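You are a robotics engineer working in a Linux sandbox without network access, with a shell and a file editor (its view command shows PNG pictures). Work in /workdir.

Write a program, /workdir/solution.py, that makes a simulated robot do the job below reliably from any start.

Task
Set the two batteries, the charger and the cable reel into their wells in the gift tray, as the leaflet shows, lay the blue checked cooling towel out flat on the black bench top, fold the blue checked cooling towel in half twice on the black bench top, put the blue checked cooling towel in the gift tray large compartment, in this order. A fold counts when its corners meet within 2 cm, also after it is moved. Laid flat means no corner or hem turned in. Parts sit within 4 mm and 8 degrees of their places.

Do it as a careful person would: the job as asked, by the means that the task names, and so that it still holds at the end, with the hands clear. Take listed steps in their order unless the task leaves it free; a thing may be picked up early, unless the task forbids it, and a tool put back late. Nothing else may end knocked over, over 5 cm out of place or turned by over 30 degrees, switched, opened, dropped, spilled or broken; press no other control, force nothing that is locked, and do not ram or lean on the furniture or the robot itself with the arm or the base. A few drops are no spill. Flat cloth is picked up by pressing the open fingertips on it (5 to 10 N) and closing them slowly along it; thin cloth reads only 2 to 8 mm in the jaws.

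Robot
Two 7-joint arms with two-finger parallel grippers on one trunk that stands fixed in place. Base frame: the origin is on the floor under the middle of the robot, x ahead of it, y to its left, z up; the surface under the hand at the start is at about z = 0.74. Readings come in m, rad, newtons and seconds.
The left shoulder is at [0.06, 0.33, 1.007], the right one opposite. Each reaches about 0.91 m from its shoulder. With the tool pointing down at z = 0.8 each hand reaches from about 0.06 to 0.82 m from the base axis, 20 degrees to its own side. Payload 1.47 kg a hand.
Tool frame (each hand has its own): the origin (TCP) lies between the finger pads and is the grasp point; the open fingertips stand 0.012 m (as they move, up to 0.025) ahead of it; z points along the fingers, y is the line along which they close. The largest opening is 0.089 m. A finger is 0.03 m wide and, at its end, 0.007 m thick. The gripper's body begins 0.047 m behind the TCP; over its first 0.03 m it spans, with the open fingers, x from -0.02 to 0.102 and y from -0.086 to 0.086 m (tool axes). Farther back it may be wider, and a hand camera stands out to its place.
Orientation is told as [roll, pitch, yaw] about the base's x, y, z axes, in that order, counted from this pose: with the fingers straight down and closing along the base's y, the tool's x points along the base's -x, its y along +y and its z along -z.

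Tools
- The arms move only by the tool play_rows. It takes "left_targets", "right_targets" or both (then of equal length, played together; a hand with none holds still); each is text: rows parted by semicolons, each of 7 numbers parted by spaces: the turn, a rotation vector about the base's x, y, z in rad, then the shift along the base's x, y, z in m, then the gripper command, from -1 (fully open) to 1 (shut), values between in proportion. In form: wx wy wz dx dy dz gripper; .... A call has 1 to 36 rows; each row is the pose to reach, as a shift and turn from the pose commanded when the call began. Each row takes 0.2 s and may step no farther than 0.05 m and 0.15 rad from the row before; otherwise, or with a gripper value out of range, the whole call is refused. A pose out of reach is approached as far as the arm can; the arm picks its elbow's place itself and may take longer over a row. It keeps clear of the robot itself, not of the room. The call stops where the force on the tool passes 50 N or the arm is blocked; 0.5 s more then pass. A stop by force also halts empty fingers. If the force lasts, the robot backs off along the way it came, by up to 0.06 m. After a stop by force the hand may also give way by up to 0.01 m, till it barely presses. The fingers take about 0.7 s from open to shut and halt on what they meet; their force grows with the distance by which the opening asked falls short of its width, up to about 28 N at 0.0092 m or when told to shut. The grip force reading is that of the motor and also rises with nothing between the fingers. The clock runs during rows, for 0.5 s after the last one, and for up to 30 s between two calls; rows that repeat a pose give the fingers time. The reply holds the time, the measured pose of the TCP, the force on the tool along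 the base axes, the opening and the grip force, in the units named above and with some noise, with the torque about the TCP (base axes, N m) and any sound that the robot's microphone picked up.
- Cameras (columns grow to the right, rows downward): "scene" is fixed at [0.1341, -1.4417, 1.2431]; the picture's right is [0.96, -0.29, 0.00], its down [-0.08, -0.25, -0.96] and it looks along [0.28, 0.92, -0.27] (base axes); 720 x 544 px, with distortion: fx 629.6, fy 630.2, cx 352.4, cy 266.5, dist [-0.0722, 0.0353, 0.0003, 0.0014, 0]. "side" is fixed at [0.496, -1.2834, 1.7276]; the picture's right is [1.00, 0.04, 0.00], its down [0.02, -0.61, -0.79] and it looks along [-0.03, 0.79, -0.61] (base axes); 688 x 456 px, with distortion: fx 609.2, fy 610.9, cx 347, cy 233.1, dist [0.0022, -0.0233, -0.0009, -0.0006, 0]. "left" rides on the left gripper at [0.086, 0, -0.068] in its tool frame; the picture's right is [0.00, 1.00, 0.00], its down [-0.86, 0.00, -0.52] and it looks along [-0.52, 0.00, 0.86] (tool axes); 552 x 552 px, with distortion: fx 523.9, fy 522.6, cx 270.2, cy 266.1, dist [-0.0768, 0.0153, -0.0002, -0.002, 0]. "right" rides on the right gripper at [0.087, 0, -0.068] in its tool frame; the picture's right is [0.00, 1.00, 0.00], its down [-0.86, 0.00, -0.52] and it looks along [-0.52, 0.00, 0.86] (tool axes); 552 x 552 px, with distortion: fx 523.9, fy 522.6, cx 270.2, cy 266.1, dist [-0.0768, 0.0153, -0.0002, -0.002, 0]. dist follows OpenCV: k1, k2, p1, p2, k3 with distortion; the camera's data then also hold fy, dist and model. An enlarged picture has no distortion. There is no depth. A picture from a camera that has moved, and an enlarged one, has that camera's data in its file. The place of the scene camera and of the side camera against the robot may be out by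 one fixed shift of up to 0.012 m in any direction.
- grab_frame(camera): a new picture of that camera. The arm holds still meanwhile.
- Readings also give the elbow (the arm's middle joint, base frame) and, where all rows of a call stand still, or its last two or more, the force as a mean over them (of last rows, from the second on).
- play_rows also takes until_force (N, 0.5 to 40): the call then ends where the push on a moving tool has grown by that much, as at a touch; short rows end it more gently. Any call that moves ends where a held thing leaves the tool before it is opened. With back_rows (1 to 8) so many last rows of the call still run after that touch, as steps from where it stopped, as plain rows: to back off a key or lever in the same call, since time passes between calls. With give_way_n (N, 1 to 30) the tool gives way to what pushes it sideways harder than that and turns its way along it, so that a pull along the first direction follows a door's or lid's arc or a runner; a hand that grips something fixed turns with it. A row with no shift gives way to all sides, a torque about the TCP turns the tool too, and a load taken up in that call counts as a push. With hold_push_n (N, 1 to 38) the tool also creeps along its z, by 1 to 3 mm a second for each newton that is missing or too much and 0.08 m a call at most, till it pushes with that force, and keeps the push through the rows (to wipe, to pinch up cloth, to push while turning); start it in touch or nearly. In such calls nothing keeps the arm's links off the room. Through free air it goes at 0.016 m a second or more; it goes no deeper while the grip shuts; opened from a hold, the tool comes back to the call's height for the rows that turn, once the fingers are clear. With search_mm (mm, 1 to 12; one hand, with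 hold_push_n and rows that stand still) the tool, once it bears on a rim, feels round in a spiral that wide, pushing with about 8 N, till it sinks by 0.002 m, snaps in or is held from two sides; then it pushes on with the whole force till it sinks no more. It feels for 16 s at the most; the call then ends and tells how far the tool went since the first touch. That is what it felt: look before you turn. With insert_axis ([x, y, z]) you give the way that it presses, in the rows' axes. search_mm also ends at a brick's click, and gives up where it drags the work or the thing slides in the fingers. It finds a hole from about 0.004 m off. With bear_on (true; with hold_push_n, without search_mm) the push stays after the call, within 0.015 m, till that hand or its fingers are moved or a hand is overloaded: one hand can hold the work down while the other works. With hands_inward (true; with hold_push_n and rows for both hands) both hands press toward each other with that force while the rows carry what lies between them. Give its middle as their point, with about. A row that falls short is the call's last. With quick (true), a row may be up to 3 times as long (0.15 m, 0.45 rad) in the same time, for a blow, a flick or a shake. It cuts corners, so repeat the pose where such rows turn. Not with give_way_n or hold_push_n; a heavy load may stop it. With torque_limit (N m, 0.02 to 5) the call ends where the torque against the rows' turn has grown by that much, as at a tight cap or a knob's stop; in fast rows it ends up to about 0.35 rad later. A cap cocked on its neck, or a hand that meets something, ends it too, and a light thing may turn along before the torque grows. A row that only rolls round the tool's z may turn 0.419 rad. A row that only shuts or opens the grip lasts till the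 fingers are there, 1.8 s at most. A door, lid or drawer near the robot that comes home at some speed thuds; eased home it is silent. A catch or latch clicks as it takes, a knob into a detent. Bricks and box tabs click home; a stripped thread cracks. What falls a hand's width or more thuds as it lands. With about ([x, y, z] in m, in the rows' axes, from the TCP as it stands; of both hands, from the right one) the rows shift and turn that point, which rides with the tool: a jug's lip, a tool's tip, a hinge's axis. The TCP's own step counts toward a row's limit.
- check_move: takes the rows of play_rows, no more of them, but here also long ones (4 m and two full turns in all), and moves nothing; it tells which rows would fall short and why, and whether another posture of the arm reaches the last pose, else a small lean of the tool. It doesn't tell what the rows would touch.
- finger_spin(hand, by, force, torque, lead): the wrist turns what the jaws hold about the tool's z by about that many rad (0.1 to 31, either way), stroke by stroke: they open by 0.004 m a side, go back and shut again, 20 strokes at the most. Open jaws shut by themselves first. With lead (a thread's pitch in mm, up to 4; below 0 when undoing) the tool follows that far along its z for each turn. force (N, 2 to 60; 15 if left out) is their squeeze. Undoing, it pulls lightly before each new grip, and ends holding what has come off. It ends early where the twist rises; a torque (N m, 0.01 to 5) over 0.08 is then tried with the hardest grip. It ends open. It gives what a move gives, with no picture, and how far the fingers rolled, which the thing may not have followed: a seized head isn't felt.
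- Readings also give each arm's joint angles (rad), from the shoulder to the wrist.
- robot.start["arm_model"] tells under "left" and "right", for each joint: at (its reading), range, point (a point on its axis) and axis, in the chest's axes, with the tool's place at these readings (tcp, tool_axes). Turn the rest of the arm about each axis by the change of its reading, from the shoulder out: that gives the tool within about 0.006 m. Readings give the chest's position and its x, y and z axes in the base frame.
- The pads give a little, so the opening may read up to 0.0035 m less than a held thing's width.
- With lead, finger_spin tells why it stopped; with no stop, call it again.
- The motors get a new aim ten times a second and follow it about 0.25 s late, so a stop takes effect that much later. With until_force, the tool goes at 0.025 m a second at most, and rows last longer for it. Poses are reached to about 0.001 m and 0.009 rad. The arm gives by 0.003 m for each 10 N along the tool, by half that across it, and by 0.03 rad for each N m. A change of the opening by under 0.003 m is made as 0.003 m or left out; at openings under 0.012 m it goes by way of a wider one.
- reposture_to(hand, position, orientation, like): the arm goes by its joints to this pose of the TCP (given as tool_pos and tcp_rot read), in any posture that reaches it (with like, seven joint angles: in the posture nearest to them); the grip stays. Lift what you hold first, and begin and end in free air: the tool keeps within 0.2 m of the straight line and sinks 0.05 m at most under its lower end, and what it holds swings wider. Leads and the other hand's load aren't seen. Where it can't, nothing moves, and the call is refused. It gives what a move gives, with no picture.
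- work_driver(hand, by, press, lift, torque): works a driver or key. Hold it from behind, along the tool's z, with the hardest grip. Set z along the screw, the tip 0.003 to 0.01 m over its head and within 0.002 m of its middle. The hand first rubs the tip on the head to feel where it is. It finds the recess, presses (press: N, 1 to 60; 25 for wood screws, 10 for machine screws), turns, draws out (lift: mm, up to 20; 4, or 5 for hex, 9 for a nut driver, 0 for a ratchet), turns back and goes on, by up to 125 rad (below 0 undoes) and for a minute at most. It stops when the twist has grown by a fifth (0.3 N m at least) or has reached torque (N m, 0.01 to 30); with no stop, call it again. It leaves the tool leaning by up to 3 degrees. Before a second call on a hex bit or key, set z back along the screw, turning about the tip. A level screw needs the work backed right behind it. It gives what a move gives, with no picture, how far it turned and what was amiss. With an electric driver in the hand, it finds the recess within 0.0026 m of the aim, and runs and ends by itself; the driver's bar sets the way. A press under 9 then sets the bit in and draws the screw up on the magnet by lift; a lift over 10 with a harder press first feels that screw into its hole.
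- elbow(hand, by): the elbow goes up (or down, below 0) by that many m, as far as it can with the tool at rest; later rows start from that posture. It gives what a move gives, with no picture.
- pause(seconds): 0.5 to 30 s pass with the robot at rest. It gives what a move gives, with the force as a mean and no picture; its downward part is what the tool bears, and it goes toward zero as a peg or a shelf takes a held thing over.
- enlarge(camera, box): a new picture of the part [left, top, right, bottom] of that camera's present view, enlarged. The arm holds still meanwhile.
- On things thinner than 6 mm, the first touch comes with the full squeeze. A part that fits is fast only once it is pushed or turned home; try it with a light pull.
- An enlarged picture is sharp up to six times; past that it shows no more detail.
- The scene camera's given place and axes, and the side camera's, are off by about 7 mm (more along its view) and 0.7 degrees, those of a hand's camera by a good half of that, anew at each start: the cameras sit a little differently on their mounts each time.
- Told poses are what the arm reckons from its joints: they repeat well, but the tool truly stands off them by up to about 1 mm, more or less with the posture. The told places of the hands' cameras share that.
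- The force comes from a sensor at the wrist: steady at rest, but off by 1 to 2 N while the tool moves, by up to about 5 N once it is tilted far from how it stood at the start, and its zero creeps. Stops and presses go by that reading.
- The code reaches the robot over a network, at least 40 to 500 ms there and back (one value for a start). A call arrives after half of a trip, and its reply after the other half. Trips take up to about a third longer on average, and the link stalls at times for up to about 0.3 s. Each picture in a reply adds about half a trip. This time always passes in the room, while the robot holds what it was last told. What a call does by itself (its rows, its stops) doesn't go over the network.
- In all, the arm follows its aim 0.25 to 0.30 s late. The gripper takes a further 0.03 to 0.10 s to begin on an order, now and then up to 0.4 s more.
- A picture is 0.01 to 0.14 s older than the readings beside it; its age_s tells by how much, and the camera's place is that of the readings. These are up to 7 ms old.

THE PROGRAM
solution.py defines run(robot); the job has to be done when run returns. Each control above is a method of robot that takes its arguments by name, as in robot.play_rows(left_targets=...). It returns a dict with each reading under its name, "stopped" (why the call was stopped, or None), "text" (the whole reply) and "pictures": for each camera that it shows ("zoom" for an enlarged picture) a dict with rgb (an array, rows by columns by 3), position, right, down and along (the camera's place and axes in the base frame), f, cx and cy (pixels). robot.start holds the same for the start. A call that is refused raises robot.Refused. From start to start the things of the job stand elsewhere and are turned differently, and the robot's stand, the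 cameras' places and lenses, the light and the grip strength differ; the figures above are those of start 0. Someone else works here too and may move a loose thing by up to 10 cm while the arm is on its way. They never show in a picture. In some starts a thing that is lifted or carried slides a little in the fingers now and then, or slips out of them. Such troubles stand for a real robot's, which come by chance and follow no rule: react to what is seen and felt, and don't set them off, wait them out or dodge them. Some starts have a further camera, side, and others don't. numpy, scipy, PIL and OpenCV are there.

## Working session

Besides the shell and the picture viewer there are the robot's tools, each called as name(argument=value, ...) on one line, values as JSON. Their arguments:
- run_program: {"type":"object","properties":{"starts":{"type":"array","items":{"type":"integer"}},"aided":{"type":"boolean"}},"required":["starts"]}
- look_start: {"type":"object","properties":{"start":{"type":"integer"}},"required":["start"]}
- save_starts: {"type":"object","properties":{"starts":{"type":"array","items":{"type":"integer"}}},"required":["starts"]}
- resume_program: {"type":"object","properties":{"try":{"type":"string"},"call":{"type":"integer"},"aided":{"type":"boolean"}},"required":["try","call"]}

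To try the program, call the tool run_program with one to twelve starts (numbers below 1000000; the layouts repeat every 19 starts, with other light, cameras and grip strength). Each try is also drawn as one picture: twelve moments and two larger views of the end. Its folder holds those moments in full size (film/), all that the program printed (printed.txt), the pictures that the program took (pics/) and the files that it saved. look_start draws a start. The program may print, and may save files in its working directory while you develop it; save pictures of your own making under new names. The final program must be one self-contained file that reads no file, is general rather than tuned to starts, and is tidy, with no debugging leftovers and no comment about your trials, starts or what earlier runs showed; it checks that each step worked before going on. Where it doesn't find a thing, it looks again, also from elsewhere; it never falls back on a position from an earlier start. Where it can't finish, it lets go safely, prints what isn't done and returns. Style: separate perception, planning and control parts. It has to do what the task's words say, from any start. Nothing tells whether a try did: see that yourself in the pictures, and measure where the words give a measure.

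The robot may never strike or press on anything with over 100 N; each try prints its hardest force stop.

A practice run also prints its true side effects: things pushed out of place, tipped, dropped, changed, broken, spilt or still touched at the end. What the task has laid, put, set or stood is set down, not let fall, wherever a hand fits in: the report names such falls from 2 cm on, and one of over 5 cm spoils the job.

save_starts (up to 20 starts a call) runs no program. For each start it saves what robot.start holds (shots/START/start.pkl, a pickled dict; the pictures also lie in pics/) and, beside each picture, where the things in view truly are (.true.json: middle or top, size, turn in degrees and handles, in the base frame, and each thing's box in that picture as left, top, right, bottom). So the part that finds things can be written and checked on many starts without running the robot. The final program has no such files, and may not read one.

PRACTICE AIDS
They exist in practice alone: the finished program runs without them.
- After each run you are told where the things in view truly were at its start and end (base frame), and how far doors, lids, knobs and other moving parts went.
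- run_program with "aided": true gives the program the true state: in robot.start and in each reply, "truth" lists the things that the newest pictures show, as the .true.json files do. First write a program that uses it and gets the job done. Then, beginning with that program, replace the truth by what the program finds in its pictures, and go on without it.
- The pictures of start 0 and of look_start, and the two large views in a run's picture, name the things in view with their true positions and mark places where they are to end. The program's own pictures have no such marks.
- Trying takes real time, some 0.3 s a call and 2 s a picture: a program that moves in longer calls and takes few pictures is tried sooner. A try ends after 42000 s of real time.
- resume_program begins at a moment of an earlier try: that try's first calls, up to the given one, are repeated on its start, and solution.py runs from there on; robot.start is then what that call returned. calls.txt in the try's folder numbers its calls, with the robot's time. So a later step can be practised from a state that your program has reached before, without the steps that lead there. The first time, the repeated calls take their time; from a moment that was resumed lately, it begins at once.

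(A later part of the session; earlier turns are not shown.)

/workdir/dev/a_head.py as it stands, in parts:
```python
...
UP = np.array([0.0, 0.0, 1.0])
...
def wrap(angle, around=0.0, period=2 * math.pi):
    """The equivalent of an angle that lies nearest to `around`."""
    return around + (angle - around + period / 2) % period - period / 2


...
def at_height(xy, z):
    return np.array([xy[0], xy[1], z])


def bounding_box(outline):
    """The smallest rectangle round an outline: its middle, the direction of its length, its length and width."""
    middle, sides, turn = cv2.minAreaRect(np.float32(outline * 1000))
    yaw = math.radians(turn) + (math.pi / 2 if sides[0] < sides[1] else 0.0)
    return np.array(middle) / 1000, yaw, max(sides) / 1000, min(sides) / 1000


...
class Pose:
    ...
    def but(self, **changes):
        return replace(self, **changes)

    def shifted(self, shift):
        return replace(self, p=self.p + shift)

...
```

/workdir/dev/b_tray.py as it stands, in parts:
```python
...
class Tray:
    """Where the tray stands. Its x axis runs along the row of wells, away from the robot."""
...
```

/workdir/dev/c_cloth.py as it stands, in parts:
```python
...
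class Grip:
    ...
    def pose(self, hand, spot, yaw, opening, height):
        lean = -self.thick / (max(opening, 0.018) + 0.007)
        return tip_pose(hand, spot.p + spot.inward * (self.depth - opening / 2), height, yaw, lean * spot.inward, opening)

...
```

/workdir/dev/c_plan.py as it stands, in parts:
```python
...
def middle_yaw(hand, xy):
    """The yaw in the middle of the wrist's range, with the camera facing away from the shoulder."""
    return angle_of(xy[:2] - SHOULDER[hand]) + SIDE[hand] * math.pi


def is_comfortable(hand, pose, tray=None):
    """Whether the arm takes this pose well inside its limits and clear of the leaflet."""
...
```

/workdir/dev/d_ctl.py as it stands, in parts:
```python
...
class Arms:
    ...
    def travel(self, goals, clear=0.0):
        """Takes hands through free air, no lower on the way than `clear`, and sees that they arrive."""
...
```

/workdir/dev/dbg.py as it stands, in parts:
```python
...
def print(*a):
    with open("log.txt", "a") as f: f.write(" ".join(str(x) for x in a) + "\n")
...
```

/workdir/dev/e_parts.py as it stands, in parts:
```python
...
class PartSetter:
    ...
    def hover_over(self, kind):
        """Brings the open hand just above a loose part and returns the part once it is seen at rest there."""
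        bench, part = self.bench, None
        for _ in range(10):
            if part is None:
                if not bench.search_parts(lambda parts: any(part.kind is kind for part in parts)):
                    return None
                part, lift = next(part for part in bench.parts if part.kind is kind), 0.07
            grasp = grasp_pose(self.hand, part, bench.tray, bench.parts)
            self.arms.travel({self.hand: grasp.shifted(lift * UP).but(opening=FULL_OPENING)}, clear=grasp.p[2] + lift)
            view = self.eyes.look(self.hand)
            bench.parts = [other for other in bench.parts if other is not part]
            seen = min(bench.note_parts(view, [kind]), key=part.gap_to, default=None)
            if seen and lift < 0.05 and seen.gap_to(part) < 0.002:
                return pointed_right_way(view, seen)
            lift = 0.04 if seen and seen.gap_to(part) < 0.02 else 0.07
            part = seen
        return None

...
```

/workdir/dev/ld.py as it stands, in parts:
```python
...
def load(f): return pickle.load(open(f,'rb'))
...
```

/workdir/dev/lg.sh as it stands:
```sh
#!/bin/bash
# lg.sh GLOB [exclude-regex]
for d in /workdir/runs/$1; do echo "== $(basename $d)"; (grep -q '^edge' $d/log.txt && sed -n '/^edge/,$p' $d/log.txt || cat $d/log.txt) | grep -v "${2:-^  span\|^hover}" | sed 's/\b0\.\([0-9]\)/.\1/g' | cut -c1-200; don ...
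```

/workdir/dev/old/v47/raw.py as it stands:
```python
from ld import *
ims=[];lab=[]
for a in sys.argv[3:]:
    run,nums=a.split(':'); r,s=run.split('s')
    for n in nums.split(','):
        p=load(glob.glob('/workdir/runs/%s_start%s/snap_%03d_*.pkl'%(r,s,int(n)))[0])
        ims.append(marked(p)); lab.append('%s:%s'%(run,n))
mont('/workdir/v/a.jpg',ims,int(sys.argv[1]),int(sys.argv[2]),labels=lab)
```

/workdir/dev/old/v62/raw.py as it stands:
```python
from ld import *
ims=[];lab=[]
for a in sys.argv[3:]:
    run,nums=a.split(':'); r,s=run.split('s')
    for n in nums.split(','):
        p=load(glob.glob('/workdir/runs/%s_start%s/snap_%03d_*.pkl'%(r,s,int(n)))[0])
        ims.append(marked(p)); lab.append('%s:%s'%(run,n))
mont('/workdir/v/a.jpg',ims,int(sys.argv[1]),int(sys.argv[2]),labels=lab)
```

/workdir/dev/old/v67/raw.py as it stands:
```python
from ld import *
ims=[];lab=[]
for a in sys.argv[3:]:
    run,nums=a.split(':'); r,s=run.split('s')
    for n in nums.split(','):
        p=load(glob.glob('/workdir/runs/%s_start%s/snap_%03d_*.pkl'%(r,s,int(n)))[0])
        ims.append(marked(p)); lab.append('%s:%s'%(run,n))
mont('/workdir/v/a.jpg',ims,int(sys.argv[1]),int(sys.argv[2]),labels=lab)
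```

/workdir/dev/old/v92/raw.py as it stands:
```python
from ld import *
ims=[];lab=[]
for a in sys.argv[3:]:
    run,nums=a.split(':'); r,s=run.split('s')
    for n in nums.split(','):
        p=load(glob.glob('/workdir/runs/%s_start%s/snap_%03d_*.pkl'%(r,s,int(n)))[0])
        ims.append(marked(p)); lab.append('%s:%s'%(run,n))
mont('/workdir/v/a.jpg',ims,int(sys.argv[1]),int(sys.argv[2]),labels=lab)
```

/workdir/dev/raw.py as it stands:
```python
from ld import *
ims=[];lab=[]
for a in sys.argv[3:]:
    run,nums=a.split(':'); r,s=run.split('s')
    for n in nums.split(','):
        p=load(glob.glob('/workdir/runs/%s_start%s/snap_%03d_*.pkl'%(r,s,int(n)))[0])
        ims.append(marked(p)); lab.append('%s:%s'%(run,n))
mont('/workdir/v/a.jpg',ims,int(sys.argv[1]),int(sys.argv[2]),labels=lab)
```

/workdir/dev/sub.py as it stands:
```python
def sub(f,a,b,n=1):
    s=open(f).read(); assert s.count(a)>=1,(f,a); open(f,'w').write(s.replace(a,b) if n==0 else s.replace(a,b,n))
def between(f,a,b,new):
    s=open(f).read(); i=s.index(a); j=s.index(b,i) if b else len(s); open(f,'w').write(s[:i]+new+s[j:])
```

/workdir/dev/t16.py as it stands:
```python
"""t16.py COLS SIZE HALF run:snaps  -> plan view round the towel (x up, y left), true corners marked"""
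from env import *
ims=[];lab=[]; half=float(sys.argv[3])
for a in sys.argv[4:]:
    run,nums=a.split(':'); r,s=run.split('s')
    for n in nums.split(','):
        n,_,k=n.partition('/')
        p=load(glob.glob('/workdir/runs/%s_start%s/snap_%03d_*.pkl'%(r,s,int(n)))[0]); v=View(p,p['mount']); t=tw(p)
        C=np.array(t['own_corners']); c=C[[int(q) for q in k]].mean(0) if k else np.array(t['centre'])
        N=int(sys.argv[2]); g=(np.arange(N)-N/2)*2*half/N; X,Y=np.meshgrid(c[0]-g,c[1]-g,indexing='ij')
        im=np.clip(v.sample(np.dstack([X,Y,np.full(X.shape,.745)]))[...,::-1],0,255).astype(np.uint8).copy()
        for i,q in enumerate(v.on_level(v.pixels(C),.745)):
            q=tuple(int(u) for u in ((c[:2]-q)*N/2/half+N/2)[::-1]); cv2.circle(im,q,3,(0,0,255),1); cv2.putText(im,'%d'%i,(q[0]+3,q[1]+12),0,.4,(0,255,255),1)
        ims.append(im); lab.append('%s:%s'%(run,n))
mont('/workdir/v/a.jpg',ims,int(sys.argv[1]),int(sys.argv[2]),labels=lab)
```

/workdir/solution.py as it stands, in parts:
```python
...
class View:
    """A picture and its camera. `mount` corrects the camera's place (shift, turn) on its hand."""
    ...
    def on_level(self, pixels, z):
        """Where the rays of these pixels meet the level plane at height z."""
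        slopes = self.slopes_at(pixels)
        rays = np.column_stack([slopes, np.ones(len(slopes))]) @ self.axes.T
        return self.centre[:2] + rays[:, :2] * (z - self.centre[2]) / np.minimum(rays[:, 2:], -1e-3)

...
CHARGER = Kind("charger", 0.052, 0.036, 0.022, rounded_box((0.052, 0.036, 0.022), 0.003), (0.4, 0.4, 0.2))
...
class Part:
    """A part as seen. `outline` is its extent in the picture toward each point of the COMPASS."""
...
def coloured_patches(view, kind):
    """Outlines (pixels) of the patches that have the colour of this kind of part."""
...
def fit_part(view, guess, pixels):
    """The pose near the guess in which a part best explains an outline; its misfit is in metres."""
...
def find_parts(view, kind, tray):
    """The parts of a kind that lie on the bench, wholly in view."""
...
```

```bash
cd /workdir/dev; cat b_see.py
```

```text
# ---------------------------------------------------------------- perception: cameras

class View:
    """A picture and its camera. `mount` corrects the camera's place (shift, turn) on its hand."""

    def __init__(self, picture, mount=(0.0,) * 6):
        self.picture = picture
        told = np.column_stack([picture["right"], picture["down"], picture["along"]])
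        self.centre = picture["position"] + told @ mount[:3]
        self.axes = told @ Rotation.from_rotvec(mount[3:]).as_matrix()
        self.focal = np.array([picture["f"], picture.get("fy", picture["f"])])
        self.middle = np.array([picture["cx"], picture["cy"]])
        self.lens = np.array(picture.get("dist", np.zeros(5)), float)
        self.size = np.array(picture["rgb"].shape[1::-1])

    def rgb(self):
        """The picture without its colour cast, judged by its dull pixels."""
        rgb = self.picture["rgb"].astype(np.float32)
        sample = cv2.blur(rgb, (5, 5))[::4, ::4].reshape(-1, 3) + 1
        shares = sample / sample.mean(axis=1, keepdims=True)
        dull = (np.ptp(shares, axis=1) < 0.3) & (sample.min(axis=1) > 12) & (sample.max(axis=1) < 240)
        return rgb / np.median(shares[dull], axis=0) if dull.sum() > 200 else rgb

    def slopes(self, points):
        local = (np.asarray(points, float) - self.centre) @ self.axes
        return local[..., :2] / np.maximum(local[..., 2:], 1e-3)

    def pixels(self, points):
        x, y = np.moveaxis(np.clip(self.slopes(points), -1.2, 1.2), -1, 0)
        k1, k2, p1, p2, k3 = self.lens
        r2 = x * x + y * y
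        radial = 1 + r2 * (k1 + r2 * (k2 + r2 * k3))
        bent = np.stack([x * radial + 2 * p1 * x * y + p2 * (r2 + 2 * x * x),
                         y * radial + 2 * p2 * x * y + p1 * (r2 + 2 * y * y)], axis=-1)
        return self.middle + self.focal * bent

    def slopes_at(self, pixels):
        bent = (np.asarray(pixels, float).reshape(-1, 1, 2) - self.middle) / self.focal
        return cv2.undistortPoints(bent, np.eye(3), self.lens).reshape(-1, 2)

    def on_level(self, pixels, z):
        """Where the rays of these pixels meet the level plane at height z."""
        slopes = self.slopes_at(pixels)
        rays = np.column_stack([slopes, np.ones(len(slopes))]) @ self.axes.T
        return self.centre[:2] + rays[:, :2] * (z - self.centre[2]) / np.minimum(rays[:, 2:], -1e-3)

    def shows(self, points, margin=3):
        """Which points lie in the picture, clear of its border and of the open fingers."""
        pixels, slopes = self.pixels(points), self.slopes(points)
        inside = np.all((pixels >= margin) & (pixels <= self.size - 1 - margin), axis=-1)
        return inside & ~((slopes[..., 1] > 0.15) & (np.abs(slopes[..., 0]) > 0.33))

    def sample(self, points, image=None):
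        """The colours (or the values of `image`) seen at a two-dimensional array of points."""
        at = self.pixels(points).astype(np.float32)
        return cv2.remap(self.rgb if image is None else image, at[..., 0], at[..., 1], cv2.INTER_LINEAR)


# ---------------------------------------------------------------- perception: rigid parts

def rounded_cylinder(radius, length, edge):
    """Points on the rims of a cylinder that stands along z."""
    around = np.linspace(0, 2 * math.pi, 48, endpoint=False)
    return np.array([[*heading(a) * (radius - edge * (1 - math.cos(b))),
                      end * (length / 2 - edge * (1 - math.sin(b)))]
                     for a in around for b in (0.0, 0.8, 1.57) for end in (-1, 1)])


def rounded_box(size, edge):
    ball = np.array([unit(v) for v in itertools.product((0, 1, 2), repeat=3) if any(v)])
    corner = np.array(size) / 2 - edge + edge * ball
    return np.concatenate([corner * signs for signs in itertools.product((-1, 1), repeat=3)])


@dataclass(eq=False)
class Kind:
    """A kind of part, with points on its surface and the mix of red, green and blue that shows it up.

    Its x axis is its length and points to its marked end: a battery's plus pole, the charger's port."""
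    name: str
    length: float
    width: float
    height: float
    hull: np.ndarray
    colour: tuple


BATTERY = Kind("battery", 0.065, 0.018, 0.018, rounded_cylinder(0.009, 0.065, 0.001)[:, ::-1], (-1, 0, 1))
CHARGER = Kind("charger", 0.052, 0.036, 0.022, rounded_box((0.052, 0.036, 0.022), 0.003), (0.4, 0.4, 0.2))
REEL = Kind("cable reel", 0.046, 0.046, 0.018, rounded_cylinder(0.023, 0.018, 0.0003), (1, -1, 0))
COMPASS = np.array([heading(a) for a in np.linspace(0, 2 * math.pi, 40, endpoint=False)])


@dataclass(eq=False)
class Part:
    """A part as seen. `outline` is its extent in the picture toward each point of the COMPASS."""
    kind: Kind
    p: np.ndarray
    yaw: float
    outline: np.ndarray = None
    misfit: float = 0.0

    def points(self, local):
        return self.p + np.asarray(local) @ Rotation.from_rotvec(self.yaw * UP).as_matrix().T

    def gap_to(self, other):
        return np.linalg.norm((self.p - other.p)[:2])

    def nudged(self, x, y, turn):
        return replace(self, p=self.p + [x, y, 0.0], yaw=self.yaw + turn)

    def outline_errors(self, view, swell):
        """How far, in pixels, the seen outline stands out from the expected one all around."""
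        extents = view.slopes(self.points(self.kind.hull)) @ COMPASS.T
        seen, most = self.outline - swell / view.focal[0], extents.max(axis=0)
        if self.kind is CHARGER:  # a shaded side may be as dark as the bench
            least = extents[self.kind.hull[:, 2] > self.kind.height / 2 - 0.0031].max(axis=0)
            return (seen - np.clip(seen, least, most)) * view.focal[0]
        return (seen - most) * view.focal[0]


def colour_signal(rgb, kind):
    signal = rgb @ np.float32(kind.colour)
    return signal * (np.ptp(rgb, axis=2) < 0.3 * rgb.max(axis=2)) if kind is CHARGER else signal


def has_colour(rgb, kind):
    return colour_signal(rgb, kind) > (0.4 if kind is BATTERY else 0.12) * (rgb @ np.abs(np.float32(kind.colour)) + 40)


def coloured_patches(view, kind):
    """Outlines (pixels) of the patches that have the colour of this kind of part."""
    rgb = cv2.GaussianBlur(view.rgb, (0, 0), 0.7)
    signal = colour_signal(rgb, kind)
    if kind is CHARGER:
        dark, light = np.percentile(signal, [35, 99.8])
        levels = [(signal > dark + share * (light - dark), 0.35) for share in (0.35, 0.55, 0.8)]
    else:
        levels = [(has_colour(rgb, kind), 0.25)]
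    for seeds, share in levels:
        labels, _ = ndimage.label(cv2.morphologyEx(seeds.astype(np.uint8), cv2.MORPH_CLOSE, np.ones((5, 5))))
        for index, box in enumerate(ndimage.find_objects(labels), 1):
            if not 120 < (labels[box] == index).sum() < 60000:
                continue
            pad = 4 + (box[0].stop - box[0].start) // 3
            box = tuple(slice(max(s.start - pad, 0), s.stop + pad) for s in box)
            seed = labels[box] == index
            ground = np.percentile(signal[box][~seed], 60) if kind is CHARGER else 0.0
            level = ground + share * (np.median(signal[box][seed]) - ground)
            fine = cv2.resize(signal[box], None, fx=3, fy=3, interpolation=cv2.INTER_LINEAR) > level
            pieces, _ = ndimage.label(fine)
            own = np.isin(pieces, np.unique(pieces[1::3, 1::3][seed])) & fine
            if own.any():
                hull = cv2.convexHull(cv2.findNonZero(own.astype(np.uint8))).reshape(-1, 2)
                yield (hull - 1) / 3 + [box[1].start, box[0].start]


def fit_part(view, guess, pixels):
    """The pose near the guess in which a part best explains an outline; its misfit is in metres."""
    guess = replace(guess, outline=(view.slopes_at(pixels) @ COMPASS.T).max(axis=0))
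    freedom = np.array([0.05, 0.05, 1.0])

    def errors(v):
        return np.concatenate([guess.nudged(*v[:3] * freedom).outline_errors(view, v[3]), v[:3], [2 * v[3] - 1]])

    fit = least_squares(errors, [0, 0, 0, 0.5], loss="soft_l1", f_scale=0.7, x_scale="jac", max_nfev=40)
    part = guess.nudged(*fit.x[:3] * freedom)
    part.misfit = np.sqrt(np.mean(fit.fun[:-4] ** 2)) * np.linalg.norm(part.p - view.centre) / view.focal[0]
    return part


def find_parts(view, kind, tray):
    """The parts of a kind that lie on the bench, wholly in view."""
    parts = []
    for pixels in coloured_patches(view, kind):
        z = BENCH_Z + kind.height / 2
        middle, yaw, length, _ = bounding_box(view.on_level(pixels, z))
        p = at_height(middle, z)
        if 0.7 < length / kind.length < 1.6 and not tray.covers(p) and not tray.in_leaflet_zone(p):
            fits = [fit_part(view, Part(kind, p, yaw + extra), pixels)
                    for extra in ((0.0, math.pi / 2) if kind is CHARGER else (0.0,))]
            parts.append(min(fits, key=lambda part: part.misfit))
    parts = sorted((p for p in parts if p.misfit < 0.0009 and view.shows(p.points(kind.hull)).all()),
                   key=lambda part: part.misfit)
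    return [part for k, part in enumerate(parts) if all(part.gap_to(better) > 0.015 for better in parts[:k])]


def fit_mount(sightings):
    """A hand camera's mounting error from pictures of one resting part: (mount, misfits in pixels)."""
    first = sightings[0][1]

    def errors(v):
        rows = []
        for picture, seen in sightings:
            part = replace(first, outline=seen.outline).nudged(*v[6:8] / 1000, v[8] / 30)
            errors = part.outline_errors(View(picture, v[:6] * MOUNT_SPREAD), 0.0)
            rows.append(errors - np.clip(errors.mean(), v[9] - 0.4, v[9] + 0.4))
        return np.concatenate([*rows, v[:6], [1e-3 * v[8], 2 * (v[9] - 0.5)]])

    fit = least_squares(errors, np.zeros(10), loss="soft_l1", f_scale=1.0)
    misfits = fit.fun[:-8].reshape(len(sightings), -1)
    return fit.x[:6] * MOUNT_SPREAD, np.sqrt(np.mean(misfits ** 2, axis=1))


def pointed_right_way(view, part):
    """The part with its yaw toward its marked end, as told by the end that faces the camera."""
    if part.kind is REEL:
        return part
    part = replace(part, yaw=wrap(part.yaw, angle_of(view.centre - part.p), math.pi))
    up, across = np.meshgrid(np.arange(-28, 21) * 0.00025, np.arange(-52, 53) * 0.00025, indexing="ij")
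    face = view.sample(part.points(np.dstack([np.full(up.shape, part.kind.length / 2), across, up])))
    off_middle = np.abs(across[0])
    if part.kind is BATTERY:  # the bare metal disc is smaller at the plus pole
        face = face[16:, off_middle < 0.0076]
        blue = (face[..., 2] - face[..., 0]) / (face[..., 2] + face[..., 0] + 10)
        marked = np.percentile((blue < 0.5 * np.percentile(blue, 92)).sum(axis=1), 85) * 0.00025 < 0.0098
    else:  # the port is a dark slot
        light = face.mean(axis=2) + 2
        marked = np.min(light[:, off_middle < 0.004].mean(axis=1) / light[:, off_middle > 0.009].mean(axis=1)) < 0.6
    return part if marked else replace(part, yaw=part.yaw + math.pi)
```

```bash
cd /workdir/dev; for d in ../runs/09[234]_start*; do awk -v n=$(basename $d | sed 's/_start/s/') '/^==|^first|^second|^< |^on top|^held/{c=$1" "$2} /^pinched/{p=$0} /left the tool/{match($0,/row [0-9]+ \([a-z]+/); r=substr($0,RSTART,RLENGTH); sub(/.*measured one /,""); t=$1; getline; print n,"|",c,"|",p,"|",r,t,"|",substr($0,1,22)}' $d/log.txt; done | sed 's/\(\.[0-9]\)00/\1/g'; grep -v white ../runs/094_start52/log.txt | head -22 | cut -c1-110; grep -n '"white"' *.py
```

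```text
092s32 | on top | pinched 1.3 | row 4 (right 303.8 | slipped 2.4 0.0
092s32 | first True | pinched 1.3 | row 12 (left 460.2 | slipped 0.0
092s33 | first True | pinched 2.0 | row 14 (left 636.5 | slipped 0.8
092s34 | < clear_tray |  | row 9 (right 216.8 | held cha 40 [ -0.8 275
092s34 | == fold_lengthwise | pinched 1.6 1.6 | row 10 (left 856.9 | slipped 0.0 1.6
092s35 | < lay_out | pinched 2.0 2.8 | row 10 (left 451.0 | slipped 0.4 2.8
092s36 | on top | pinched 2.8 | row 9 (left 750.5 | slipped 0.0 2.8
093s43 | on top | pinched 1.1 | row 7 (right 325.6 | slipped 2.5 0.0
093s43 | second 50 | pinched 3.9 | row 17 (left 572.8 | slipped 0.0 2.5
093s44 | on top | pinched 1.5 | row 16 (right 352.4 | slipped 2.5 0.0
094s50 | == fold_lengthwise | pinched 1.9 | row 18 (right 587.7 | slipped 1.9 0.0
094s51 | < try_to_set |  | row 2 (right 182.7 | < try_to_set snap 32 t
094s53 | < try_to_set |  | row 12 (right 208.8 | held cab 32 [-10.5  -1
094s53 | == fold_lengthwise | pinched 2.9 | row 15 (left 838.5 | slipped 0.4 2.4
094s53 | == fold_lengthwise | pinched 2.4 | row 11 (left 1602.7 | slipped 0.0 2.4
094s53 | == lap | pinched 2.4 1.5 | row 9 (right 1667.0 | slipped 2.4 0.0
094s54 | < try_to_set |  | row 15 (right 156.1 | held cha 28 [ -1.3  -1
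094s55 | < lay_out | pinched 0.0 1.6 | row 1 (left 471.6 | slipped 0.0 1.6
094s55 | < lay_out | pinched 0.0 1.6 | row 18 (right 482.1 | survey 53 call 281 0.1
094s56 | on top | pinched 1.2 | row 12 (right 341.6 | slipped 2.8 0.0
094s59 | < lay_out | pinched 1.5 2.4 | row 7 (left 469.8 | slipped 0.0 2.0
094s60 | == fold_across | pinched 6.8 | row 3 (left 582.0 | survey 49 call 324 0.2
094s61 | == fold_lengthwise | pinched 1.6 | row 20 (right 425.2 | slipped 2.0 0.0
mount cable reel [-1.3  0.6  1.5  7.  11.1  1.6] [0.3 0.4 0.3 0.3 0.4 0.3 0.3]
mount cable reel [-0.5  2.4  3.6 -5.4  4.3  6.8] [0.3 0.4 0.9 0.8 0.3 0.4 0.7]
< get_to_know snap 20 t 94 real 88 None
held bat 22 [ 0.3 -0.  -1.7] 0 o 0.018 tray [ 1.6 -0.9] 0.210
lowered 1.102 [-0.4  0.3 -0.4]
seated -0.239
< try_to_set snap 23 t 130 real 122 True
held bat 25 [0.6 0.1 0.2] 1 o 0.018 tray [ 0.6 -0.8] 0.215
lowered -0.098 [-0.5  0.3 -0.4]
seated -0.339
< try_to_set snap 26 t 162 real 151 True
< try_to_set snap 40 t 204 real 188 False
stray 42 False (((0.355 -0.360 0.751) -145.000 0))
< clear_tray snap 43 t 213 real 198 False
< try_to_set snap 58 t 256 real 241 False
stray 60 False (((0.355 -0.360 0.751) -145.000 0))
< clear_tray snap 61 t 266 real 252 False
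< try_to_set snap 76 t 309 real 297 False
stray 78 False (((0.355 -0.360 0.751) -145.000 0))
< clear_tray snap 79 t 319 real 308 False
< try_to_set snap 94 t 362 real 346 False
stray 96 False (((0.355 -0.360 0.751) -145.000 0))
b_tray.py:141:    note("white", light[peak], ground, floor.max())
```

```bash
cd /workdir/dev; cat > t29.py <<'EOF'
import glob,re,sys,numpy as np,collections
T=collections.defaultdict(lambda:[0,0]); off={'left':[],'right':[]}
for d in sorted(glob.glob('/workdir/runs/%s/log.txt'%sys.argv[1])):
    L=open(d).read().split('\n')
    for i,l in enumerate(L):
        if l.startswith('== fold_len'):
            for x in L[i+1:i+3]:
                v=re.findall(r'-?\d+\.\d*',x)
                if x.startswith('hover') and float(v[2])!=0: off[x.split()[1]].append((float(v[2])*-.707+float(v[3])*(-.707 if 'left' in x else .707),float(v[4])))
        if l.startswith('pinched') and len(l.split())==2:
            prev=next((x for x in L[i::-1] if x.startswith(('hover','==','first'))),'')
            nx=next((x for x in L[i+1:] if x.startswith(('slipped','<','survey','pinched'))),'')
            v=float(l.split()[1]); b=0 if v<.5 else 1.0 if v<1.45 else 1.5 if v<1.75 else 1.8 if v<2.3 else 2.3 if v<3.3 else 3.3
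            T[b][nx.startswith('slipped')]+=1
print(sorted(T.items()))
for h in off: print(h,np.round(sorted(off[h],key=lambda v:v[1])).astype(int).tolist())
EOF
python3 t29.py '09[234]*'; python3 raw.py 2 450 094s52:28,41
```

```text
[(0, [0, 3]), (1.0, [2, 4]), (1.5, [9, 2]), (1.8, [74, 2]), (2.3, [119, 3]), (3.3, [54, 1])]
left [[10, 0], [11, 0], [7, 1], [6, 1], [5, 1], [5, 2], [8, 2], [4, 3], [4, 3], [4, 4], [0, 4], [3, 4], [2, 5], [4, 5], [1, 6], [1, 6], [2, 6], [-1, 6], [1, 6], [-1, 6], [0, 6], [2, 6], [1, 6], [1, 6], [2, 7], [1, 8], [0, 9], [2, 10], [1, 11], [4, 12]]
right [[1, 0], [6, 1], [3, 2], [5, 2], [3, 2], [5, 3], [6, 3], [6, 3], [9, 3], [3, 3], [9, 4], [7, 4], [7, 4], [7, 4], [3, 4], [6, 5], [8, 5], [6, 5], [9, 5], [8, 5], [4, 6], [0, 6], [-2, 7], [4, 7], [3, 8], [8, 8], [3, 9]]
```

View /workdir/v/a.jpg

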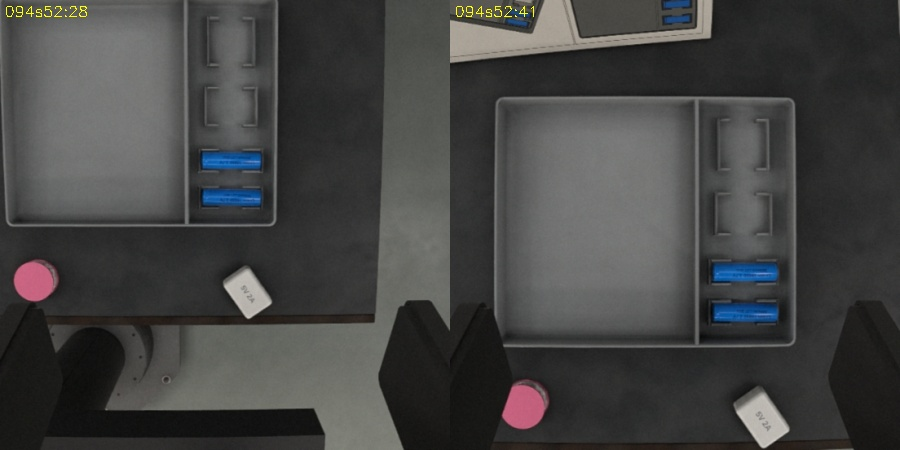

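```bash
cd /workdir/dev; cat > t30.py <<'EOF'
from env import *
for n in sys.argv[1:]:
    p=load(glob.glob('/workdir/runs/094_start52/snap_%03d_*.pkl'%int(n))[0]); v=View(p,p['mount']); tray=Tray(np.array([.56,-.24]),0.)
    for px in coloured_patches(v,CHARGER):
        m,yaw,l,w=bounding_box(v.on_level(px,.751))
        if np.linalg.norm(m-[.355,-.36])<.06:
            f=fit_part(v,Part(CHARGER,at_height(m,.751),yaw),px); print(n,m,round(l,3),round(w,3),f.p,round(f.misfit*1000,2))
    print(n,[(q.p,q.misfit) for q in find_parts(v,CHARGER,tray)])
EOF
python3 t30.py 27 28 29 34 41; sed -n '/^def find_stray/,$p' b_tray.py; cat c_plan.py | sed -n '/^def grasp_pose/,$p'; ls; head -30 t3.py
```

```text
27 [ 0.3365 -0.3673] 0.094 0.079 [ 0.336  -0.3683  0.751 ] 3.86
27 [ 0.3117 -0.349 ] 0.022 0.015 [ 0.3154 -0.3492  0.751 ] 1.95
27 [ 0.3375 -0.3613] 0.085 0.063 [ 0.3391 -0.3636  0.751 ] 2.27
27 []
28 [ 0.3539 -0.3614] 0.055 0.037 [ 0.3554 -0.3611  0.751 ] 0.16
28 [ 0.3539 -0.3614] 0.055 0.037 [ 0.3554 -0.3611  0.751 ] 0.16
28 [ 0.3539 -0.3614] 0.055 0.037 [ 0.3554 -0.3611  0.751 ] 0.16
28 [(array([ 0.3554, -0.3611,  0.751 ]), np.float64(0.0001581124144326563))]
29 [ 0.3527 -0.3622] 0.06 0.038 [ 0.3547 -0.3607  0.751 ] 0.17
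29 [ 0.3527 -0.3622] 0.06 0.038 [ 0.3547 -0.3607  0.751 ] 0.17
29 [(array([ 0.3547, -0.3607,  0.751 ]), np.float64(0.00016674962032349567))]
34 [ 0.354  -0.3615] 0.055 0.037 [ 0.3556 -0.3611  0.751 ] 0.16
34 [ 0.354  -0.3615] 0.055 0.037 [ 0.3556 -0.3611  0.751 ] 0.16
34 [ 0.354  -0.3615] 0.055 0.037 [ 0.3556 -0.3611  0.751 ] 0.16
34 [(array([ 0.3556, -0.3611,  0.751 ]), np.float64(0.00016137429308107486))]
41 [ 0.3541 -0.3616] 0.059 0.037 [ 0.356  -0.3609  0.751 ] 0.21
41 [ 0.3541 -0.3616] 0.059 0.037 [ 0.356  -0.3609  0.751 ] 0.21
41 [ 0.3541 -0.3616] 0.059 0.037 [ 0.356  -0.3609  0.751 ] 0.21
41 []
def find_stray(view, kind, tray, seated):
    """The outline from above of a part that lies in the tray or at its wall, tilted or not. None if there is none."""
    local = np.stack(np.meshgrid(np.arange(-210, 150), np.arange(-235, 236), [0]), axis=-1)[:, :, 0] * 0.001
    points = tray.points(local + (TRAY_FLOOR + kind.height) * UP)
    rgb = cv2.GaussianBlur(view.sample(points), (0, 0), 0.8)
    free = view.shows(points).astype(np.uint8)
    for part in (part for part in seated if part.kind is kind):
        hidden = tray.local(view.on_level(view.pixels(part.points(kind.hull * 1.06)), TRAY_FLOOR + kind.height))
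        cv2.fillConvexPoly(free, cv2.convexHull(np.int32(np.round((hidden - local[0, 0, :2]) * 1000))), 0)
    if kind is CHARGER:
        patches = white_patch(rgb, free)
    else:
        patches = cv2.morphologyEx(has_colour(rgb, kind) * free, cv2.MORPH_OPEN, disc(5)) > 0
    labels, count = ndimage.label(cv2.dilate(patches.astype(np.uint8), disc(27)))
    pieces = [points[patches & (labels == label)][:, :2] for label in range(1, count + 1)]
    pieces = [piece for piece in pieces if 250 < len(piece) < 3500 and tray.covers(piece, 0.02).any()]
    return cv2.convexHull(np.float32(max(pieces, key=len))).reshape(-1, 2).astype(float) if pieces else None
def grasp_pose(hand, part, tray, others):
    """Where the TCP goes to take a part across its width."""
    kind, yaw = part.kind, part.yaw
    if kind is REEL:  # the jaws close past whatever stands nearest
        wall = tray.points(at_height(np.clip(tray.local(part.p), -TRAY_HALF, TRAY_HALF), 0.0))[:2] - part.p[:2]
        near = [unit((o.p - part.p)[:2]) * (o.gap_to(part) - o.kind.length / 2) for o in others if o.gap_to(part) > 0.03]
        yaw = angle_of(min([wall, *near], key=np.linalg.norm))
    return upright_pose(hand, part.p[:2], BENCH_Z + GRIP_HEIGHT, yaw, kind.width, tray).but(opening=kind.width + 0.014)


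def ground_under(points, tray, parts):
    """The height of the highest thing under some points of the plan."""
    ground = tray.ground_under(points).max()
    for part in parts:
        along, across = ((points - part.p[:2]) @ np.column_stack([heading(part.yaw), left_of(heading(part.yaw))])).T
        if np.any((np.abs(along) < part.kind.length / 2) & (np.abs(across) < part.kind.width / 2)):
            ground = max(ground, part.p[2] + part.kind.height / 2)
    return ground


def stray_grasps(hand, kind, outline, tray, others):
    """Poses, best first and all unlike, in which the fingers get down beside a part that lies anyhow."""
    middle, lie, _, _ = bounding_box(outline)
    top = tray.ground_under(middle + 0.7 * (outline - middle)).max() + kind.height
    finger = np.stack(np.meshgrid(np.linspace(-0.016, 0.016, 17), np.linspace(0.002, 0.0135, 7)), axis=-1).reshape(-1, 2)
    found = []
    for turn, aside in itertools.product(np.arange(24) * math.pi / 24, (0.0, 0.004, -0.004, 0.008, -0.008, 0.012, -0.012)):
        axes = np.array([heading(lie + turn), left_of(heading(lie + turn))])
        low, high = np.percentile((outline - middle) @ axes[1], [0, 100])
        fingers = np.vstack([finger + [aside, high], -finger + [aside, low]]) @ axes + middle
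        tips = max(ground_under(fingers, tray, others) + 0.0015, top - 0.016)
        skew = 0.0 if kind is REEL else abs(wrap(turn, 0.0, math.pi / 2))
        bite = top - tips - (0.007 if kind is BATTERY and high - low < 0.05 else 0.0)
        if bite > 0.003 and skew < 0.3 and high - low < FULL_OPENING - 0.01:
            pose = upright_pose(hand, middle + [aside, (low + high) / 2] @ axes, tips, lie + turn, high - low + 0.007, tray)
            found.append((min(bite, 0.01) - 0.01 * skew - 0.2 * abs(aside) - 0.02 * (high - low), pose))
    poses = []
    for _, pose in sorted(found, key=lambda entry: -entry[0]):
        if all(abs(wrap(pose.yaw - better.yaw, 0.0, math.pi)) > 0.7 for better in poses):
            poses.append(pose)
    return poses


def spare_spot(tray, parts):
    """A clear place on the bench, left of the tray."""
    spots = [tray.points([x, y, 0.0])[:2] for y in (0.23, 0.31) for x in (-0.1, -0.02, 0.05)]
    return max(spots, key=lambda spot: min([0.11] + [np.linalg.norm(part.p[:2] - spot) for part in parts]))


def carried(part, before, after):
    """Where a part goes with an upright hand that moves from one pose to another."""
    turn = after.yaw - before.yaw
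    return replace(part, p=after.p + Rotation.from_rotvec(turn * UP).apply(part.p - before.p), yaw=part.yaw + turn)


def pose_to_set(hand, pose, part, seat):
    """The upright pose that brings a part, now held at `pose`, to its seat."""
    yaw = wrap(pose.yaw + seat.yaw - part.yaw, middle_yaw(hand, seat.p))
    if part.kind is REEL:
        yaw = wrap(seat.yaw, pose.yaw, math.pi)
    goal = Pose(pose.p, yaw, opening=pose.opening)
    return goal.shifted(seat.p - carried(part, pose, goal).p)
_st.py
a_head.py
b_cloth.py
b_see.py
b_tray.py
base0.py
c_cloth.py
c_ctl.py
c_plan.py
cz.py
d_ctl.py
dbg.py
dbg2.py
e1.py
e_cloth.py
e_parts.py
env.py
lay.py
ld.py
lg.sh
mix.py
mk.sh
mkr.py
mont.py
mounts.pkl
old
pl.sh
raw.py
states.pkl
sub.py
sum.sh
t1.py
t10.py
t11.py
t12.py
t13.py
t14.py
t15.py
t16.py
t17.py
t18.py
t19.py
t2.py
t20.py
t21.py
t22.py
t23.py
t24.py
t25.py
t26.py
t27.py
t28.py
t29.py
t3.py
t30.py
t4.py
t5.py
t6.py
t7.py
t8.py
t9.py
x1.py
x10.py
x11.py
x12.py
x13.py
x14.py
x15.py
x16.py
x17.py
x18.py
x19.py
x2.py
x20.py
x21.py
x22.py
x23.py
x24.py
x3.py
x4.py
x5.py
x6.py
x7.py
x8.py
x9.py
xlib.py
from env import *
from scipy.signal import find_peaks
M=pickle.load(open('mounts.pkl','rb'))
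R={'T':[],'S':[]}
for d in sorted(glob.glob('/workdir/runs/020_start*')):
    k=d.split('t')[-1]
    if (k,'right') not in M or k=='6': continue
    for f in [d+'/snap_000_rightS.pkl',glob.glob(d+'/snap*T.pkl')[0]]:
        p=load(f); v=View(p,M[k,'right']); R[f[-5]].append((v,find_tray(v)))
def prof(key,z,xs,ys,ax):
    X,Y=np.meshgrid(xs,ys,indexing='ij'); a=[]
    for v,t in R[key]:
        im=v.sample(t.points(np.stack([X,Y,X*0+z],-1))).mean(2); a.append(np.log(im.mean(ax)))
    a=np.mean(a,0); a=a-ndimage.gaussian_filter1d(a,20); pk=find_peaks(a,height=0.04,distance=12)[0]
    return ((xs if ax==1 else ys)[pk]*1000).round(1)
for key in 'TS':
  print(key,np.mean([t.local(v.centre) for v,t in R[key]],0), np.mean([v.centre[2] for v,t in R[key]]))
  for z in (.750,.754,.758):
    print(z,'x',prof(key,z,np.arange(-.13,.13,.0002),np.r_[np.arange(-.084,-.079,.001),np.arange(-.121,-.116,.001)],1))
    print('   y',*[prof(key,z,np.arange(x-.006,x+.006,.001),np.arange(-.145,-.056,.0002),0) for x in (-.092,-.051,.008,.079)])
```

```bash
cd /workdir/dev; cat > /tmp/p.py <<'EOF'
from sub import *
sub('b_see.py','''        levels = [(signal > dark + share * (light - dark), 0.35) for share in (0.35, 0.55, 0.8)]''',
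'''        levels = [(signal > dark + level * (light - dark), share)  # the last parts it from the floor behind the bench's edge
                  for level, share in ((0.35, 0.35), (0.55, 0.35), (0.8, 0.35), (0.85, 0.8))]''')
EOF
cp b_see.py /tmp/b_see_old.py; PYTHONPATH=. python3 /tmp/p.py; python3 t30.py 27 44 28 | grep '\[(\|\[\]'; python3 raw.py 2 400 094s52:27,44; sed -n '1,/^def grasp_pose/p' c_plan.py
```

```text
27 [(array([ 0.3538, -0.3609,  0.751 ]), np.float64(0.00023310638197976402))]
44 [(array([ 0.355 , -0.3605,  0.751 ]), np.float64(0.00016277683944672695))]
28 [(array([ 0.3554, -0.3611,  0.751 ]), np.float64(0.0001581124144326563))]


# ---------------------------------------------------------------- planning: the hands and the parts

CAMERA_AT = np.array([0.0865, 0.0, -0.068])
CAMERA_ALONG = np.array([-0.5177, 0.0, 0.8556])
CAMERA_TILT = 0.544
CARRY_LIFT = 0.046
GRIP_HEIGHT = 0.0065  # of the fingertips over a part's underside: they do not fit between a well's brackets


def fingertip_lead(opening):
    """How far the fingertips stand ahead of the TCP; they swing forward as they close."""
    return math.sqrt(0.055 ** 2 - (opening / 2 - 0.0085) ** 2) - 0.03


def middle_yaw(hand, xy):
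    """The yaw in the middle of the wrist's range, with the camera facing away from the shoulder."""
    return angle_of(xy[:2] - SHOULDER[hand]) + SIDE[hand] * math.pi


def is_comfortable(hand, pose, tray=None):
    """Whether the arm takes this pose well inside its limits and clear of the leaflet."""
    offset = wrist_offset(hand, pose)
    outline = pose.p + np.array([[0.115, 0, -0.05], [0, 0.07, -0.05], [0, -0.07, -0.05], [0, 0, 0.02]]) @ pose.axes.T
    return (arm_stretch(hand, pose) < MOST_STRETCH and np.linalg.norm(offset) > 0.18 + 0.08 * np.linalg.norm(pose.lean)
            and abs(pose.yaw - angle_of(offset) - SIDE[hand] * math.pi) < 2.75
            and not (tray and tray.in_leaflet_zone(outline).any()))


def viewpoint(hand, target, distance, yaw, tray=None, tilt=CAMERA_TILT):
    """A comfortable pose from which the hand's camera looks at the target.

    The hand's tilt is kept near the given one, by default that for a view straight down."""
    for change in (0, -1, 1, -2, 2, -3, 3, -4, 4, -5, 5, -6):
        pose = Pose(np.zeros(3), yaw, heading(yaw) * (tilt + 0.11 * change))
        pose.p = target - pose.axes @ (CAMERA_AT + distance * CAMERA_ALONG)
        if pose.p[2] > 0.83 and is_comfortable(hand, pose, tray):
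            return pose
    return None


def calibration_poses(hand, target, tray):
    """Views of one spot from near and far and from several sides."""
    poses = []
    for quarters, distance, aside in ((0, 0.36, 0.1), (0, 0.36, -0.1), (0, 0.19, 0.0), (1, 0.19, 0.0),
                                      (1, 0.36, -0.1), (-1, 0.36, 0.1), (-1, 0.19, 0.0)):
        yaw = middle_yaw(hand, target) + quarters * math.pi / 2
        spot = target + at_height(left_of(heading(yaw)) * aside, 0.0)
        poses.append(viewpoint(hand, spot, distance, yaw, tray, tilt=0.1 if quarters else CAMERA_TILT))
    return [pose for pose in poses if pose and np.linalg.norm(pose.lean) < 0.7]


def parking_pose(hand):
    return Pose([0.32, SIDE[hand] * 0.58, 1.05], SIDE[hand] * math.pi)


def upright_pose(hand, xy, tip_z, yaw, opening, tray):
    """The upright pose with the fingertips at a place; of the two yaws that do, the more comfortable."""
    p, yaw = at_height(xy, tip_z + fingertip_lead(opening)), wrap(yaw, middle_yaw(hand, xy), math.pi)
    poses = [Pose(p, yaw + turn, opening=opening) for turn in (0.0, math.pi, -math.pi)]
    return next((pose for pose in poses if is_comfortable(hand, pose, tray)), poses[0])


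def grasp_pose(hand, part, tray, others):
```

View /workdir/v/a.jpg

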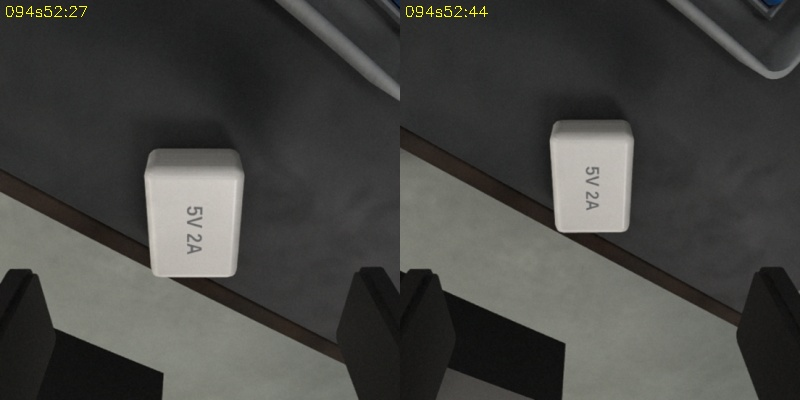

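```bash
cd /workdir/dev; cp /tmp/b_see_old.py b_see.py; cat > /tmp/p.py <<'EOF'
from sub import *
sub('b_see.py','''def coloured_patches(view, kind):
    """Outlines (pixels) of the patches that have the colour of this kind of part."""''','''def coloured_patches(view, kind, lightest):
    """Outlines (pixels) of the patches that have the colour of this kind of part, or of the `lightest` ones alone."""''')
sub('b_see.py','''        levels = [(signal > dark + share * (light - dark), 0.35) for share in (0.35, 0.55, 0.8)]''',
'''        levels = [(signal > dark + level * (light - dark), 0.8 if lightest else 0.35)
                  for level in ((0.85,) if lightest else (0.35, 0.55, 0.8))]''')
sub('b_see.py','def find_parts(view, kind, tray):','def find_parts(view, kind, tray, lightest=False):')
sub('b_see.py','coloured_patches(view, kind):\n        z','coloured_patches(view, kind, lightest):\n        z')
sub('b_see.py','''    return [part for k, part in enumerate(parts)''','''    if kind is CHARGER and not parts and not lightest:  # at the bench's edge it may merge with the floor behind
        return find_parts(view, kind, tray, lightest=True)
    return [part for k, part in enumerate(parts)''')
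sub('e_parts.py','''        bench, part = self.bench, None
        for _ in range(10):
            if part is None:
''','''        bench, part, searches = self.bench, None, 0
        for _ in range(10):
            if part is None:
                searches += 1
''')
sub('e_parts.py','''            self.arms.travel({self.hand: grasp.shifted(lift * UP)''','''            if searches % 3 == 0:
                grasp = from_other_side(self.hand, grasp, bench.tray)
            self.arms.travel({self.hand: grasp.shifted(lift * UP)''')
sub('c_plan.py','''def ground_under(points, tray, parts):''','''def from_other_side(hand, pose, tray):
    """The same grasp with the camera on the other side, if the arm can take it."""
    turned = pose.but(yaw=wrap(pose.yaw + math.pi, middle_yaw(hand, pose.p)))
    return turned if is_comfortable(hand, turned, tray) else pose


def ground_under(points, tray, parts):''')
EOF
PYTHONPATH=. python3 /tmp/p.py; sed -i 's/coloured_patches(v,CHARGER)/coloured_patches(v,CHARGER,False)/' t30.py; python3 t30.py 27 44 | grep '\[(\|\[\]'; ./lg.sh 094_start59 'touch\|span\|pinched\|trail\|first\|lay_tri' | sed -n '22,40p' | cut -c1-170;  python3 t16.py 4 300 0.3 094s59:56,57,59,60,61,63,64,65
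```

```text
27 [(array([ 0.3538, -0.3609,  0.751 ]), np.float64(0.00023310638197976402))]
44 [(array([ 0.355 , -0.3605,  0.751 ]), np.float64(0.00016277683944672695))]
survey 42 call 238 .998 ([289. 391. 299. 399.] 6 (13 6 5 1)) [[.66,-.063,.751],[.406,-.074,.758],[.384,.312,.743],[.675,.312,.752]] .990 
hover left 43 [.384 .312] [-.339 -.207] .403 1.363
hover right 44 [ .392 -.085] [ 5.873 -1.874] 12.007 .985
STOP stopped in row 7 (left hand): the held thing left the tool; the commanded pose is now the measured one 469.800 [.435 .28  1.019] [ .442 -.039  1.018]
slipped .000 2.000
survey 45 call 265 .300 None [[.482,.047,.757],[.695,.126,.745],[.422,.174,.742],[.572,.159,.744]] .300 
hover left 46 [.422 .175] [-.073 -.061] .293 1.204
second 47 ((.966 .338) (.961 .270) (.603 .453)) [[.526,-.055,.744],[.606,.049,.741],[.566,.382,.767],[.632,.129,.756]] .390 
hover right 48 [ .518 -.069] [-3.756  2.606] 2.263 1.123
second 49 ((1.158 .357) (.744 .268) (.304 .446)) [[.667,-.121,.741],[.493,.01,.758],[.666,.314,.759],[.46,.164,.741]] .550 
on top (.278 2.291)
survey 50 call 321 .560 None [[.667,-.121,.741],[.493,.01,.758],[.678,.318,.753],[.46,.164,.741]] .560 
hover left 51 [.479 .009] [-.471 -2.13 ] 14.230 1.134
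second 52 ((.897 .449) (.420 .323)) [[.524,.171,.741],[.563,.382,.776],[.587,.029,.747],[.553,-.05,.754]] .580 
hover right 53 [ .553 -.067] [-1.976  1.572] 10.818 .675
second 54 ((.855 .340)) [[.473,.176,.749],[.662,.322,.769],[.504,.022,.741],[.664,-.124,.755]] .580 
on top (.736 1.996)
survey 55 call 375 .595 None [[.473,.176,.749],[.668,.326,.758],[.504,.022,.741],[.664,-.124,.755]] .590 
hover left 56 [.678 .34 ] [-3.304  6.185] 18.125 .575
```

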